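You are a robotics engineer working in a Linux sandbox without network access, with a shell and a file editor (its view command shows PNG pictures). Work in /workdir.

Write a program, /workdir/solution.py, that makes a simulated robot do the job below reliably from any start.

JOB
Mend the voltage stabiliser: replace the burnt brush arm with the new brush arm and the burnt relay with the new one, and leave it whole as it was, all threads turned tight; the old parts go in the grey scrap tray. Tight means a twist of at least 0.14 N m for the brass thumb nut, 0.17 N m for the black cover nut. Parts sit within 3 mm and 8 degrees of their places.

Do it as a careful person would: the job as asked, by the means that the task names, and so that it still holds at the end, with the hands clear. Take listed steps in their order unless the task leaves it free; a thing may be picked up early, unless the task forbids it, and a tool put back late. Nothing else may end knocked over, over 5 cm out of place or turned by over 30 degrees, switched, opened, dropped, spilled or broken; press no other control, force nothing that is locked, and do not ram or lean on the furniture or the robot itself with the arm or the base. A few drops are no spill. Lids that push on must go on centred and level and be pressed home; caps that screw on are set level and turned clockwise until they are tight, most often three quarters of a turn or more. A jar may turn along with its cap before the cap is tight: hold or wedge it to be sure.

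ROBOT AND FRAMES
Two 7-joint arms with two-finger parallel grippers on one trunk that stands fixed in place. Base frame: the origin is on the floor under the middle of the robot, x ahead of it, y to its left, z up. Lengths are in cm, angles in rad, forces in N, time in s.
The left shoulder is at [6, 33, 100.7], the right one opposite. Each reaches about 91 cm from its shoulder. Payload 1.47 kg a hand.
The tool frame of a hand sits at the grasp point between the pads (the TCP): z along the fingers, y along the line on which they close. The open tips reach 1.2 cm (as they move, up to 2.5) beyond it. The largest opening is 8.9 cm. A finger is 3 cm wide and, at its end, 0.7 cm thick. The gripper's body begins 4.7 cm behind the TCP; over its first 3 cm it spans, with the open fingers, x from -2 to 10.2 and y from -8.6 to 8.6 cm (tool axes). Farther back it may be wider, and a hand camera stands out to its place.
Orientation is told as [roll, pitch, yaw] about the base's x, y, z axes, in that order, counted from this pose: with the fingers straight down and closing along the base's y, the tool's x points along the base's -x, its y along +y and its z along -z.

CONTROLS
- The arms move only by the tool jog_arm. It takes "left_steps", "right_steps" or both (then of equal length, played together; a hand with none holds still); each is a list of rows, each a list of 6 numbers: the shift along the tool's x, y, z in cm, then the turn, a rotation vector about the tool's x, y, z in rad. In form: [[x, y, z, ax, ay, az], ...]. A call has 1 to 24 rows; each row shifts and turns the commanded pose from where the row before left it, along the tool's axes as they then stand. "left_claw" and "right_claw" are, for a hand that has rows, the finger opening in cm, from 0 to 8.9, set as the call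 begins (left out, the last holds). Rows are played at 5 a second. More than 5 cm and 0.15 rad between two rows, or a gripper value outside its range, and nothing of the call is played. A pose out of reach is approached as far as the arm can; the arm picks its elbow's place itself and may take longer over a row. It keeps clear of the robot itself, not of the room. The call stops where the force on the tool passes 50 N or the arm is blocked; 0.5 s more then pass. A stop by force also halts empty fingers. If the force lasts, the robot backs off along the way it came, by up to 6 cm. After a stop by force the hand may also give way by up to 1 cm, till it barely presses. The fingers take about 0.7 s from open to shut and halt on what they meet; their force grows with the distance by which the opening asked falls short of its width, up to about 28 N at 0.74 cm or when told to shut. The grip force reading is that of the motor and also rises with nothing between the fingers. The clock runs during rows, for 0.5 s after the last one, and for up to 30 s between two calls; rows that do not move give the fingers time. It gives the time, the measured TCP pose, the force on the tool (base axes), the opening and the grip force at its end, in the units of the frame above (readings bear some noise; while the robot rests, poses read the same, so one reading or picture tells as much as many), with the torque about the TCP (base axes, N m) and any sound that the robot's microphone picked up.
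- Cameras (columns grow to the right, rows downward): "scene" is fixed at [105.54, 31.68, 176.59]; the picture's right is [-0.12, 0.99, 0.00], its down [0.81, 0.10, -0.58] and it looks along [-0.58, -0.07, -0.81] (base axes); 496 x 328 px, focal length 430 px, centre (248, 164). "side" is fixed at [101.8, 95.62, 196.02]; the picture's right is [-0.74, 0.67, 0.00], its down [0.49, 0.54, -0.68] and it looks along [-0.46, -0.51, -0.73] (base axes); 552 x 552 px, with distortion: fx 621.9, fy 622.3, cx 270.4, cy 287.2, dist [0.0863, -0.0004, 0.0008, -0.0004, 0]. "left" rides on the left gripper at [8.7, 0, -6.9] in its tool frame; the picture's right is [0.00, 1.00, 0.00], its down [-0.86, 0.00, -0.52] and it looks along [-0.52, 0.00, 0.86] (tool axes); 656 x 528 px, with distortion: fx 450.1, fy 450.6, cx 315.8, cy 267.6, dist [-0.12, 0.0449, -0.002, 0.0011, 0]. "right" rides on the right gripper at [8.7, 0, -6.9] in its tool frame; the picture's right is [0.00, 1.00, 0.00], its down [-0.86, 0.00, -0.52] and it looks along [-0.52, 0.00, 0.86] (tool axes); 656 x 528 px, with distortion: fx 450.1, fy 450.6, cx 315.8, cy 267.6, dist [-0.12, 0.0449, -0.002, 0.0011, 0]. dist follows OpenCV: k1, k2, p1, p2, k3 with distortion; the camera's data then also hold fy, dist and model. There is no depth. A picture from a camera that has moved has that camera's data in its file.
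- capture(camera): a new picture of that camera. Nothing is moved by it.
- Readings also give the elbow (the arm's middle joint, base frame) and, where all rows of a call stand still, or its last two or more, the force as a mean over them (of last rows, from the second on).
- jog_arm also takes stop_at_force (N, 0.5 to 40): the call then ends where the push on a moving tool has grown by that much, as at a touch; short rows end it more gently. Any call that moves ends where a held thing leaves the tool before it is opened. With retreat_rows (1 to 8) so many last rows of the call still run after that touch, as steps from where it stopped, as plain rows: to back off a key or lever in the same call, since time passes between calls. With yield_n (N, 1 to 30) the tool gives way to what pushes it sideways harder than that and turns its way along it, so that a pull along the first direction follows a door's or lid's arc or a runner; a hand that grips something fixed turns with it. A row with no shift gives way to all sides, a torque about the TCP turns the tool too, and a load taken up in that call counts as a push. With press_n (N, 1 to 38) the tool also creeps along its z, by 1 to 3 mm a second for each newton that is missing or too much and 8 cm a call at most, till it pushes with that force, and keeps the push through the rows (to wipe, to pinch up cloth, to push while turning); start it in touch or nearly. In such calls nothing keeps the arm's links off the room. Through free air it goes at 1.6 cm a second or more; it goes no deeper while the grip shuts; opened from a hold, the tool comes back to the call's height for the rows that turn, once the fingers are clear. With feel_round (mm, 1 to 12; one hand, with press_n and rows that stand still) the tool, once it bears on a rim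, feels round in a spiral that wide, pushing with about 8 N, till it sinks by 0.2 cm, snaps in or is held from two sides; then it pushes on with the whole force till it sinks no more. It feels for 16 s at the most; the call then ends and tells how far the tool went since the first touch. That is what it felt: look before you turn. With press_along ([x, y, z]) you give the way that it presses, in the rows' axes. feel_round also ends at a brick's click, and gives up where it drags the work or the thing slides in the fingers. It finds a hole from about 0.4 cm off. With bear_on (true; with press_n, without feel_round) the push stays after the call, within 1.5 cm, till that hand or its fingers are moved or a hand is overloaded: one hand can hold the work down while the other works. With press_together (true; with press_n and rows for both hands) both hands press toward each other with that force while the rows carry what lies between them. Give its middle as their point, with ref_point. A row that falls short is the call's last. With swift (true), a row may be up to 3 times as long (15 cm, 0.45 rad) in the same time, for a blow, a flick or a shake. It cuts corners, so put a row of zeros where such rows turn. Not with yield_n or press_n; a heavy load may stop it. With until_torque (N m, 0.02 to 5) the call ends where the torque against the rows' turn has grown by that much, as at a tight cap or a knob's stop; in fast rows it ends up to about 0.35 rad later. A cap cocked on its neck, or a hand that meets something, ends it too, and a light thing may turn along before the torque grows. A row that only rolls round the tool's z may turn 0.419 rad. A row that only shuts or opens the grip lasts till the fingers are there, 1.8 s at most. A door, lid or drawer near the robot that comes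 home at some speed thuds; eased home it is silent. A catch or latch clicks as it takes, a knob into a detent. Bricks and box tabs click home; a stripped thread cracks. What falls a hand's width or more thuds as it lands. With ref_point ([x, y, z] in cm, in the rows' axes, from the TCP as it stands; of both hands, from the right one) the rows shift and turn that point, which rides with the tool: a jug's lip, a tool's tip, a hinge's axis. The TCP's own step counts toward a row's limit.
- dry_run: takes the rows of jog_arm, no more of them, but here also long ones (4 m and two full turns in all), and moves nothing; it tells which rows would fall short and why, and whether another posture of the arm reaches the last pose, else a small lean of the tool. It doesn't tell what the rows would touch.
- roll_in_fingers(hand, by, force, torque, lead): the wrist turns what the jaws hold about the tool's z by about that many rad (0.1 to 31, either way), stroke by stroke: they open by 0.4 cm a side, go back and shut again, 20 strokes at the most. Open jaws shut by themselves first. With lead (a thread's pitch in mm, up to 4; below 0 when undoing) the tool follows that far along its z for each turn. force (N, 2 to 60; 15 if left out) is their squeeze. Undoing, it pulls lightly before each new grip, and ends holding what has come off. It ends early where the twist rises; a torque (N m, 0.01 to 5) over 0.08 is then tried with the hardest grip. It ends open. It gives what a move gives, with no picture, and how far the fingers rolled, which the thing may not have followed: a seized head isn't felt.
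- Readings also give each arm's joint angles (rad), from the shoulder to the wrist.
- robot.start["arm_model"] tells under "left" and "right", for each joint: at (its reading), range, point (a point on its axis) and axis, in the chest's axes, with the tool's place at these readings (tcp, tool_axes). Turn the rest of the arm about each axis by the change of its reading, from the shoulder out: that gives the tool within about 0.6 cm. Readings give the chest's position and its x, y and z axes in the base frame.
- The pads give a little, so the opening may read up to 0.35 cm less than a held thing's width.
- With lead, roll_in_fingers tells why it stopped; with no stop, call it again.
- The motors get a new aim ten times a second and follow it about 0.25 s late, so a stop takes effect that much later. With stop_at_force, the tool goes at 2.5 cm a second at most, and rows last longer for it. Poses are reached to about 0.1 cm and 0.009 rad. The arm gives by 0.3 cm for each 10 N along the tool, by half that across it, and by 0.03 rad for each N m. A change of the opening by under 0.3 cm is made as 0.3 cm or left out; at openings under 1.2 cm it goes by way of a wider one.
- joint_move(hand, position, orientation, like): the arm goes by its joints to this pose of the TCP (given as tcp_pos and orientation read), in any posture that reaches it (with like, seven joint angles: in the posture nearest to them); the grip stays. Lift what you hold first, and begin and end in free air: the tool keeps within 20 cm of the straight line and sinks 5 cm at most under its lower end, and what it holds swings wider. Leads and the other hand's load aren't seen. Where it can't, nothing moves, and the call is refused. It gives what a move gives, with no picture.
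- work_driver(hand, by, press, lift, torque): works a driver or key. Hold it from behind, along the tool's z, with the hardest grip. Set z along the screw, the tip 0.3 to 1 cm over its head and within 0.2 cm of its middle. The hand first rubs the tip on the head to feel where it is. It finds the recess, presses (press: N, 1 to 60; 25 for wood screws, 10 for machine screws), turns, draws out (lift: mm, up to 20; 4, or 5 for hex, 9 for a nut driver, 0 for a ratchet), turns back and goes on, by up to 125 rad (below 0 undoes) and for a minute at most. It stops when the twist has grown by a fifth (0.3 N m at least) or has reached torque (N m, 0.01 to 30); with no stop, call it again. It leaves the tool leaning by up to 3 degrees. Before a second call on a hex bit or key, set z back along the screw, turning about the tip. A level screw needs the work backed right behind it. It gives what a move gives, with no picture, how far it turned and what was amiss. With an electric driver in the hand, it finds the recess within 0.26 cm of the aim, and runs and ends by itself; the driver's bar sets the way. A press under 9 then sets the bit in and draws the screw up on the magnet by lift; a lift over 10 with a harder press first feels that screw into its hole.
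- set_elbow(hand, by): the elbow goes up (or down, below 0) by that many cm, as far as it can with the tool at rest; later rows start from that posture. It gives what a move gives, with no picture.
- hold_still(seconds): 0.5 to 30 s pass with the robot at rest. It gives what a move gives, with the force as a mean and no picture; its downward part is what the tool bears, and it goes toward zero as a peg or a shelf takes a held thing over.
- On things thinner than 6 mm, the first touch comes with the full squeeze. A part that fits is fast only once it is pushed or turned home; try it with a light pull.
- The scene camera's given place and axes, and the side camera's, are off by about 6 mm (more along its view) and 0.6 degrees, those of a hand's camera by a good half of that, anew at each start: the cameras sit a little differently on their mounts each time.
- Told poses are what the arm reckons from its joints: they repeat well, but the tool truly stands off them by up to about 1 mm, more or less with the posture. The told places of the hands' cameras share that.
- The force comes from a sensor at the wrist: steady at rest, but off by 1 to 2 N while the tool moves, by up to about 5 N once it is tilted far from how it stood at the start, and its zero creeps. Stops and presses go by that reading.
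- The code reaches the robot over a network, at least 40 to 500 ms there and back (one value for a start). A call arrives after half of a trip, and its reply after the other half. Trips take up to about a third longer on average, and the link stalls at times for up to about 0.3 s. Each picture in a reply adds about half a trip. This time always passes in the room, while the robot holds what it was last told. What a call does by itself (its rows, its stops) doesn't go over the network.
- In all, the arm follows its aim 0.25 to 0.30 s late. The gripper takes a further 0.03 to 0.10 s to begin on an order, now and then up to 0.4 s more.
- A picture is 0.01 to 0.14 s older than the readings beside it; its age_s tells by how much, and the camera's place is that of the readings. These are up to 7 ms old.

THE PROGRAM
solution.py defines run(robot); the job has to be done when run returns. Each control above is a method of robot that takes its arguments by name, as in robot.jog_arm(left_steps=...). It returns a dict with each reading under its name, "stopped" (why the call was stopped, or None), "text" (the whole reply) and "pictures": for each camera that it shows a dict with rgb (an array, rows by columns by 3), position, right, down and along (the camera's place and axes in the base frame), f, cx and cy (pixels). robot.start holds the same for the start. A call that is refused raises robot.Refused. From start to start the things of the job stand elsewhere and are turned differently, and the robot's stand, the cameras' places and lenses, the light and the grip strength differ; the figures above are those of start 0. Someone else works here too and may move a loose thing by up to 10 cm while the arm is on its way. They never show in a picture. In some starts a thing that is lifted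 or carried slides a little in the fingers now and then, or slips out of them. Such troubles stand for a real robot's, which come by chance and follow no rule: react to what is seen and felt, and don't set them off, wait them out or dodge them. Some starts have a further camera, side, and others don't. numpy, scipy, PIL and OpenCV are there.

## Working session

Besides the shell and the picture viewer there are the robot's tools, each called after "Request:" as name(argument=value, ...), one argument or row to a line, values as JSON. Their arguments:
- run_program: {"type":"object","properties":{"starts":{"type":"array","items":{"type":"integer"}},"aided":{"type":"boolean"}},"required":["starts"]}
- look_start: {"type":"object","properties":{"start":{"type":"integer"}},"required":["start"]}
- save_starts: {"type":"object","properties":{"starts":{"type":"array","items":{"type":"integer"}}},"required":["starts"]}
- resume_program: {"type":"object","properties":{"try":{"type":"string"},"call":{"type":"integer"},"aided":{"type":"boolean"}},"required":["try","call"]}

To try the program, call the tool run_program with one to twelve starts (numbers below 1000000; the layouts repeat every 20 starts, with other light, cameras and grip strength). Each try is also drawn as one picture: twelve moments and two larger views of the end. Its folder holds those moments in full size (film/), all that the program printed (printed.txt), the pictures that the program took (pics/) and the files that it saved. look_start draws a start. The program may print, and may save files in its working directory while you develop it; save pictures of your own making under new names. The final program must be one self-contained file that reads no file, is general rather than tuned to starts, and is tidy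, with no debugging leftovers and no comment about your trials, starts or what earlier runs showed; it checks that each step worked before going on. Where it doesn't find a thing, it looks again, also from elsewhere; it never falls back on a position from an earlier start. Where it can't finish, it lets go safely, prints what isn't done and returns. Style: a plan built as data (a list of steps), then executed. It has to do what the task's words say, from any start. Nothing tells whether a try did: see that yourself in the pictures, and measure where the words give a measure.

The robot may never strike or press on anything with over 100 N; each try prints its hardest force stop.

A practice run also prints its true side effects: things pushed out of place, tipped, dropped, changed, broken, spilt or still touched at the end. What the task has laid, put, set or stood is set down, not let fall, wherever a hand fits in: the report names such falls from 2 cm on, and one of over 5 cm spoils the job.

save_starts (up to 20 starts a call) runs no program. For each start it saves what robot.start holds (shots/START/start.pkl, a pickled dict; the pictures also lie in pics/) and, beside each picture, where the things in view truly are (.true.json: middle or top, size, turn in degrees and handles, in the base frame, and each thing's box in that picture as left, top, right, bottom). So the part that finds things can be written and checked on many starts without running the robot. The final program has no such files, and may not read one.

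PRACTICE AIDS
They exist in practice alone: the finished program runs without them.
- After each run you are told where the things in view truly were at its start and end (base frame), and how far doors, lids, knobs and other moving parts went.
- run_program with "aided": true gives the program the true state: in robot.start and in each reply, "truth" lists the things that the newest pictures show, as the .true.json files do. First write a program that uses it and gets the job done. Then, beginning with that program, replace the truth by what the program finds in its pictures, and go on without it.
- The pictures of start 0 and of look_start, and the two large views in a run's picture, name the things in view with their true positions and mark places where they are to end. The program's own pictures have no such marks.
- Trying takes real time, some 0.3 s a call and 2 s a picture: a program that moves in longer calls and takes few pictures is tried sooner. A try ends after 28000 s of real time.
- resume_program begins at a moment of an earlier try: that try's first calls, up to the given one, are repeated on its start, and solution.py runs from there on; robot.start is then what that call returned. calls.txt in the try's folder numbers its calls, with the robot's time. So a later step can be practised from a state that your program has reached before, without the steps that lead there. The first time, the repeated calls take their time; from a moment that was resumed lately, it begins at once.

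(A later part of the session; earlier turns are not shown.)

View /tmp/s505.png

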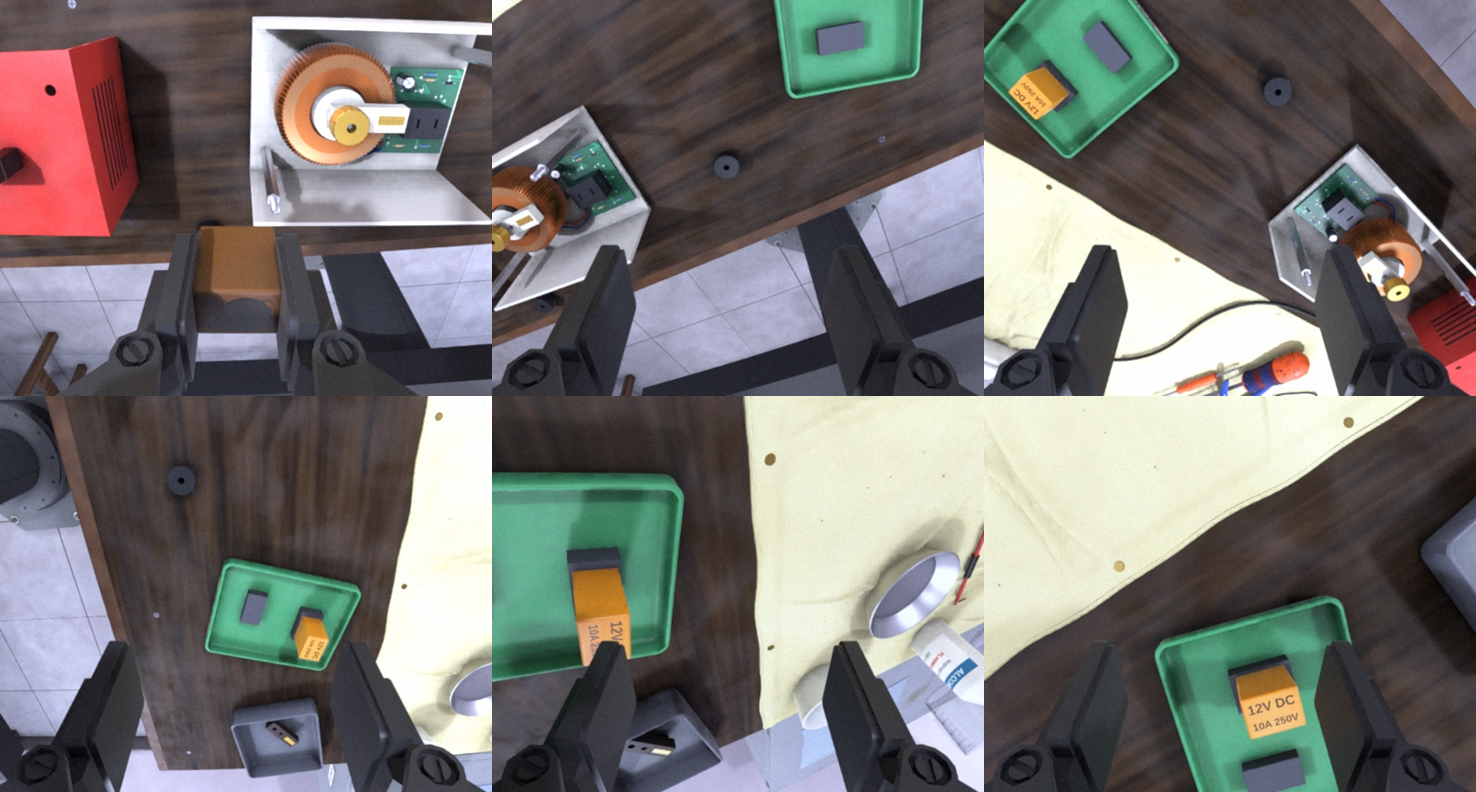

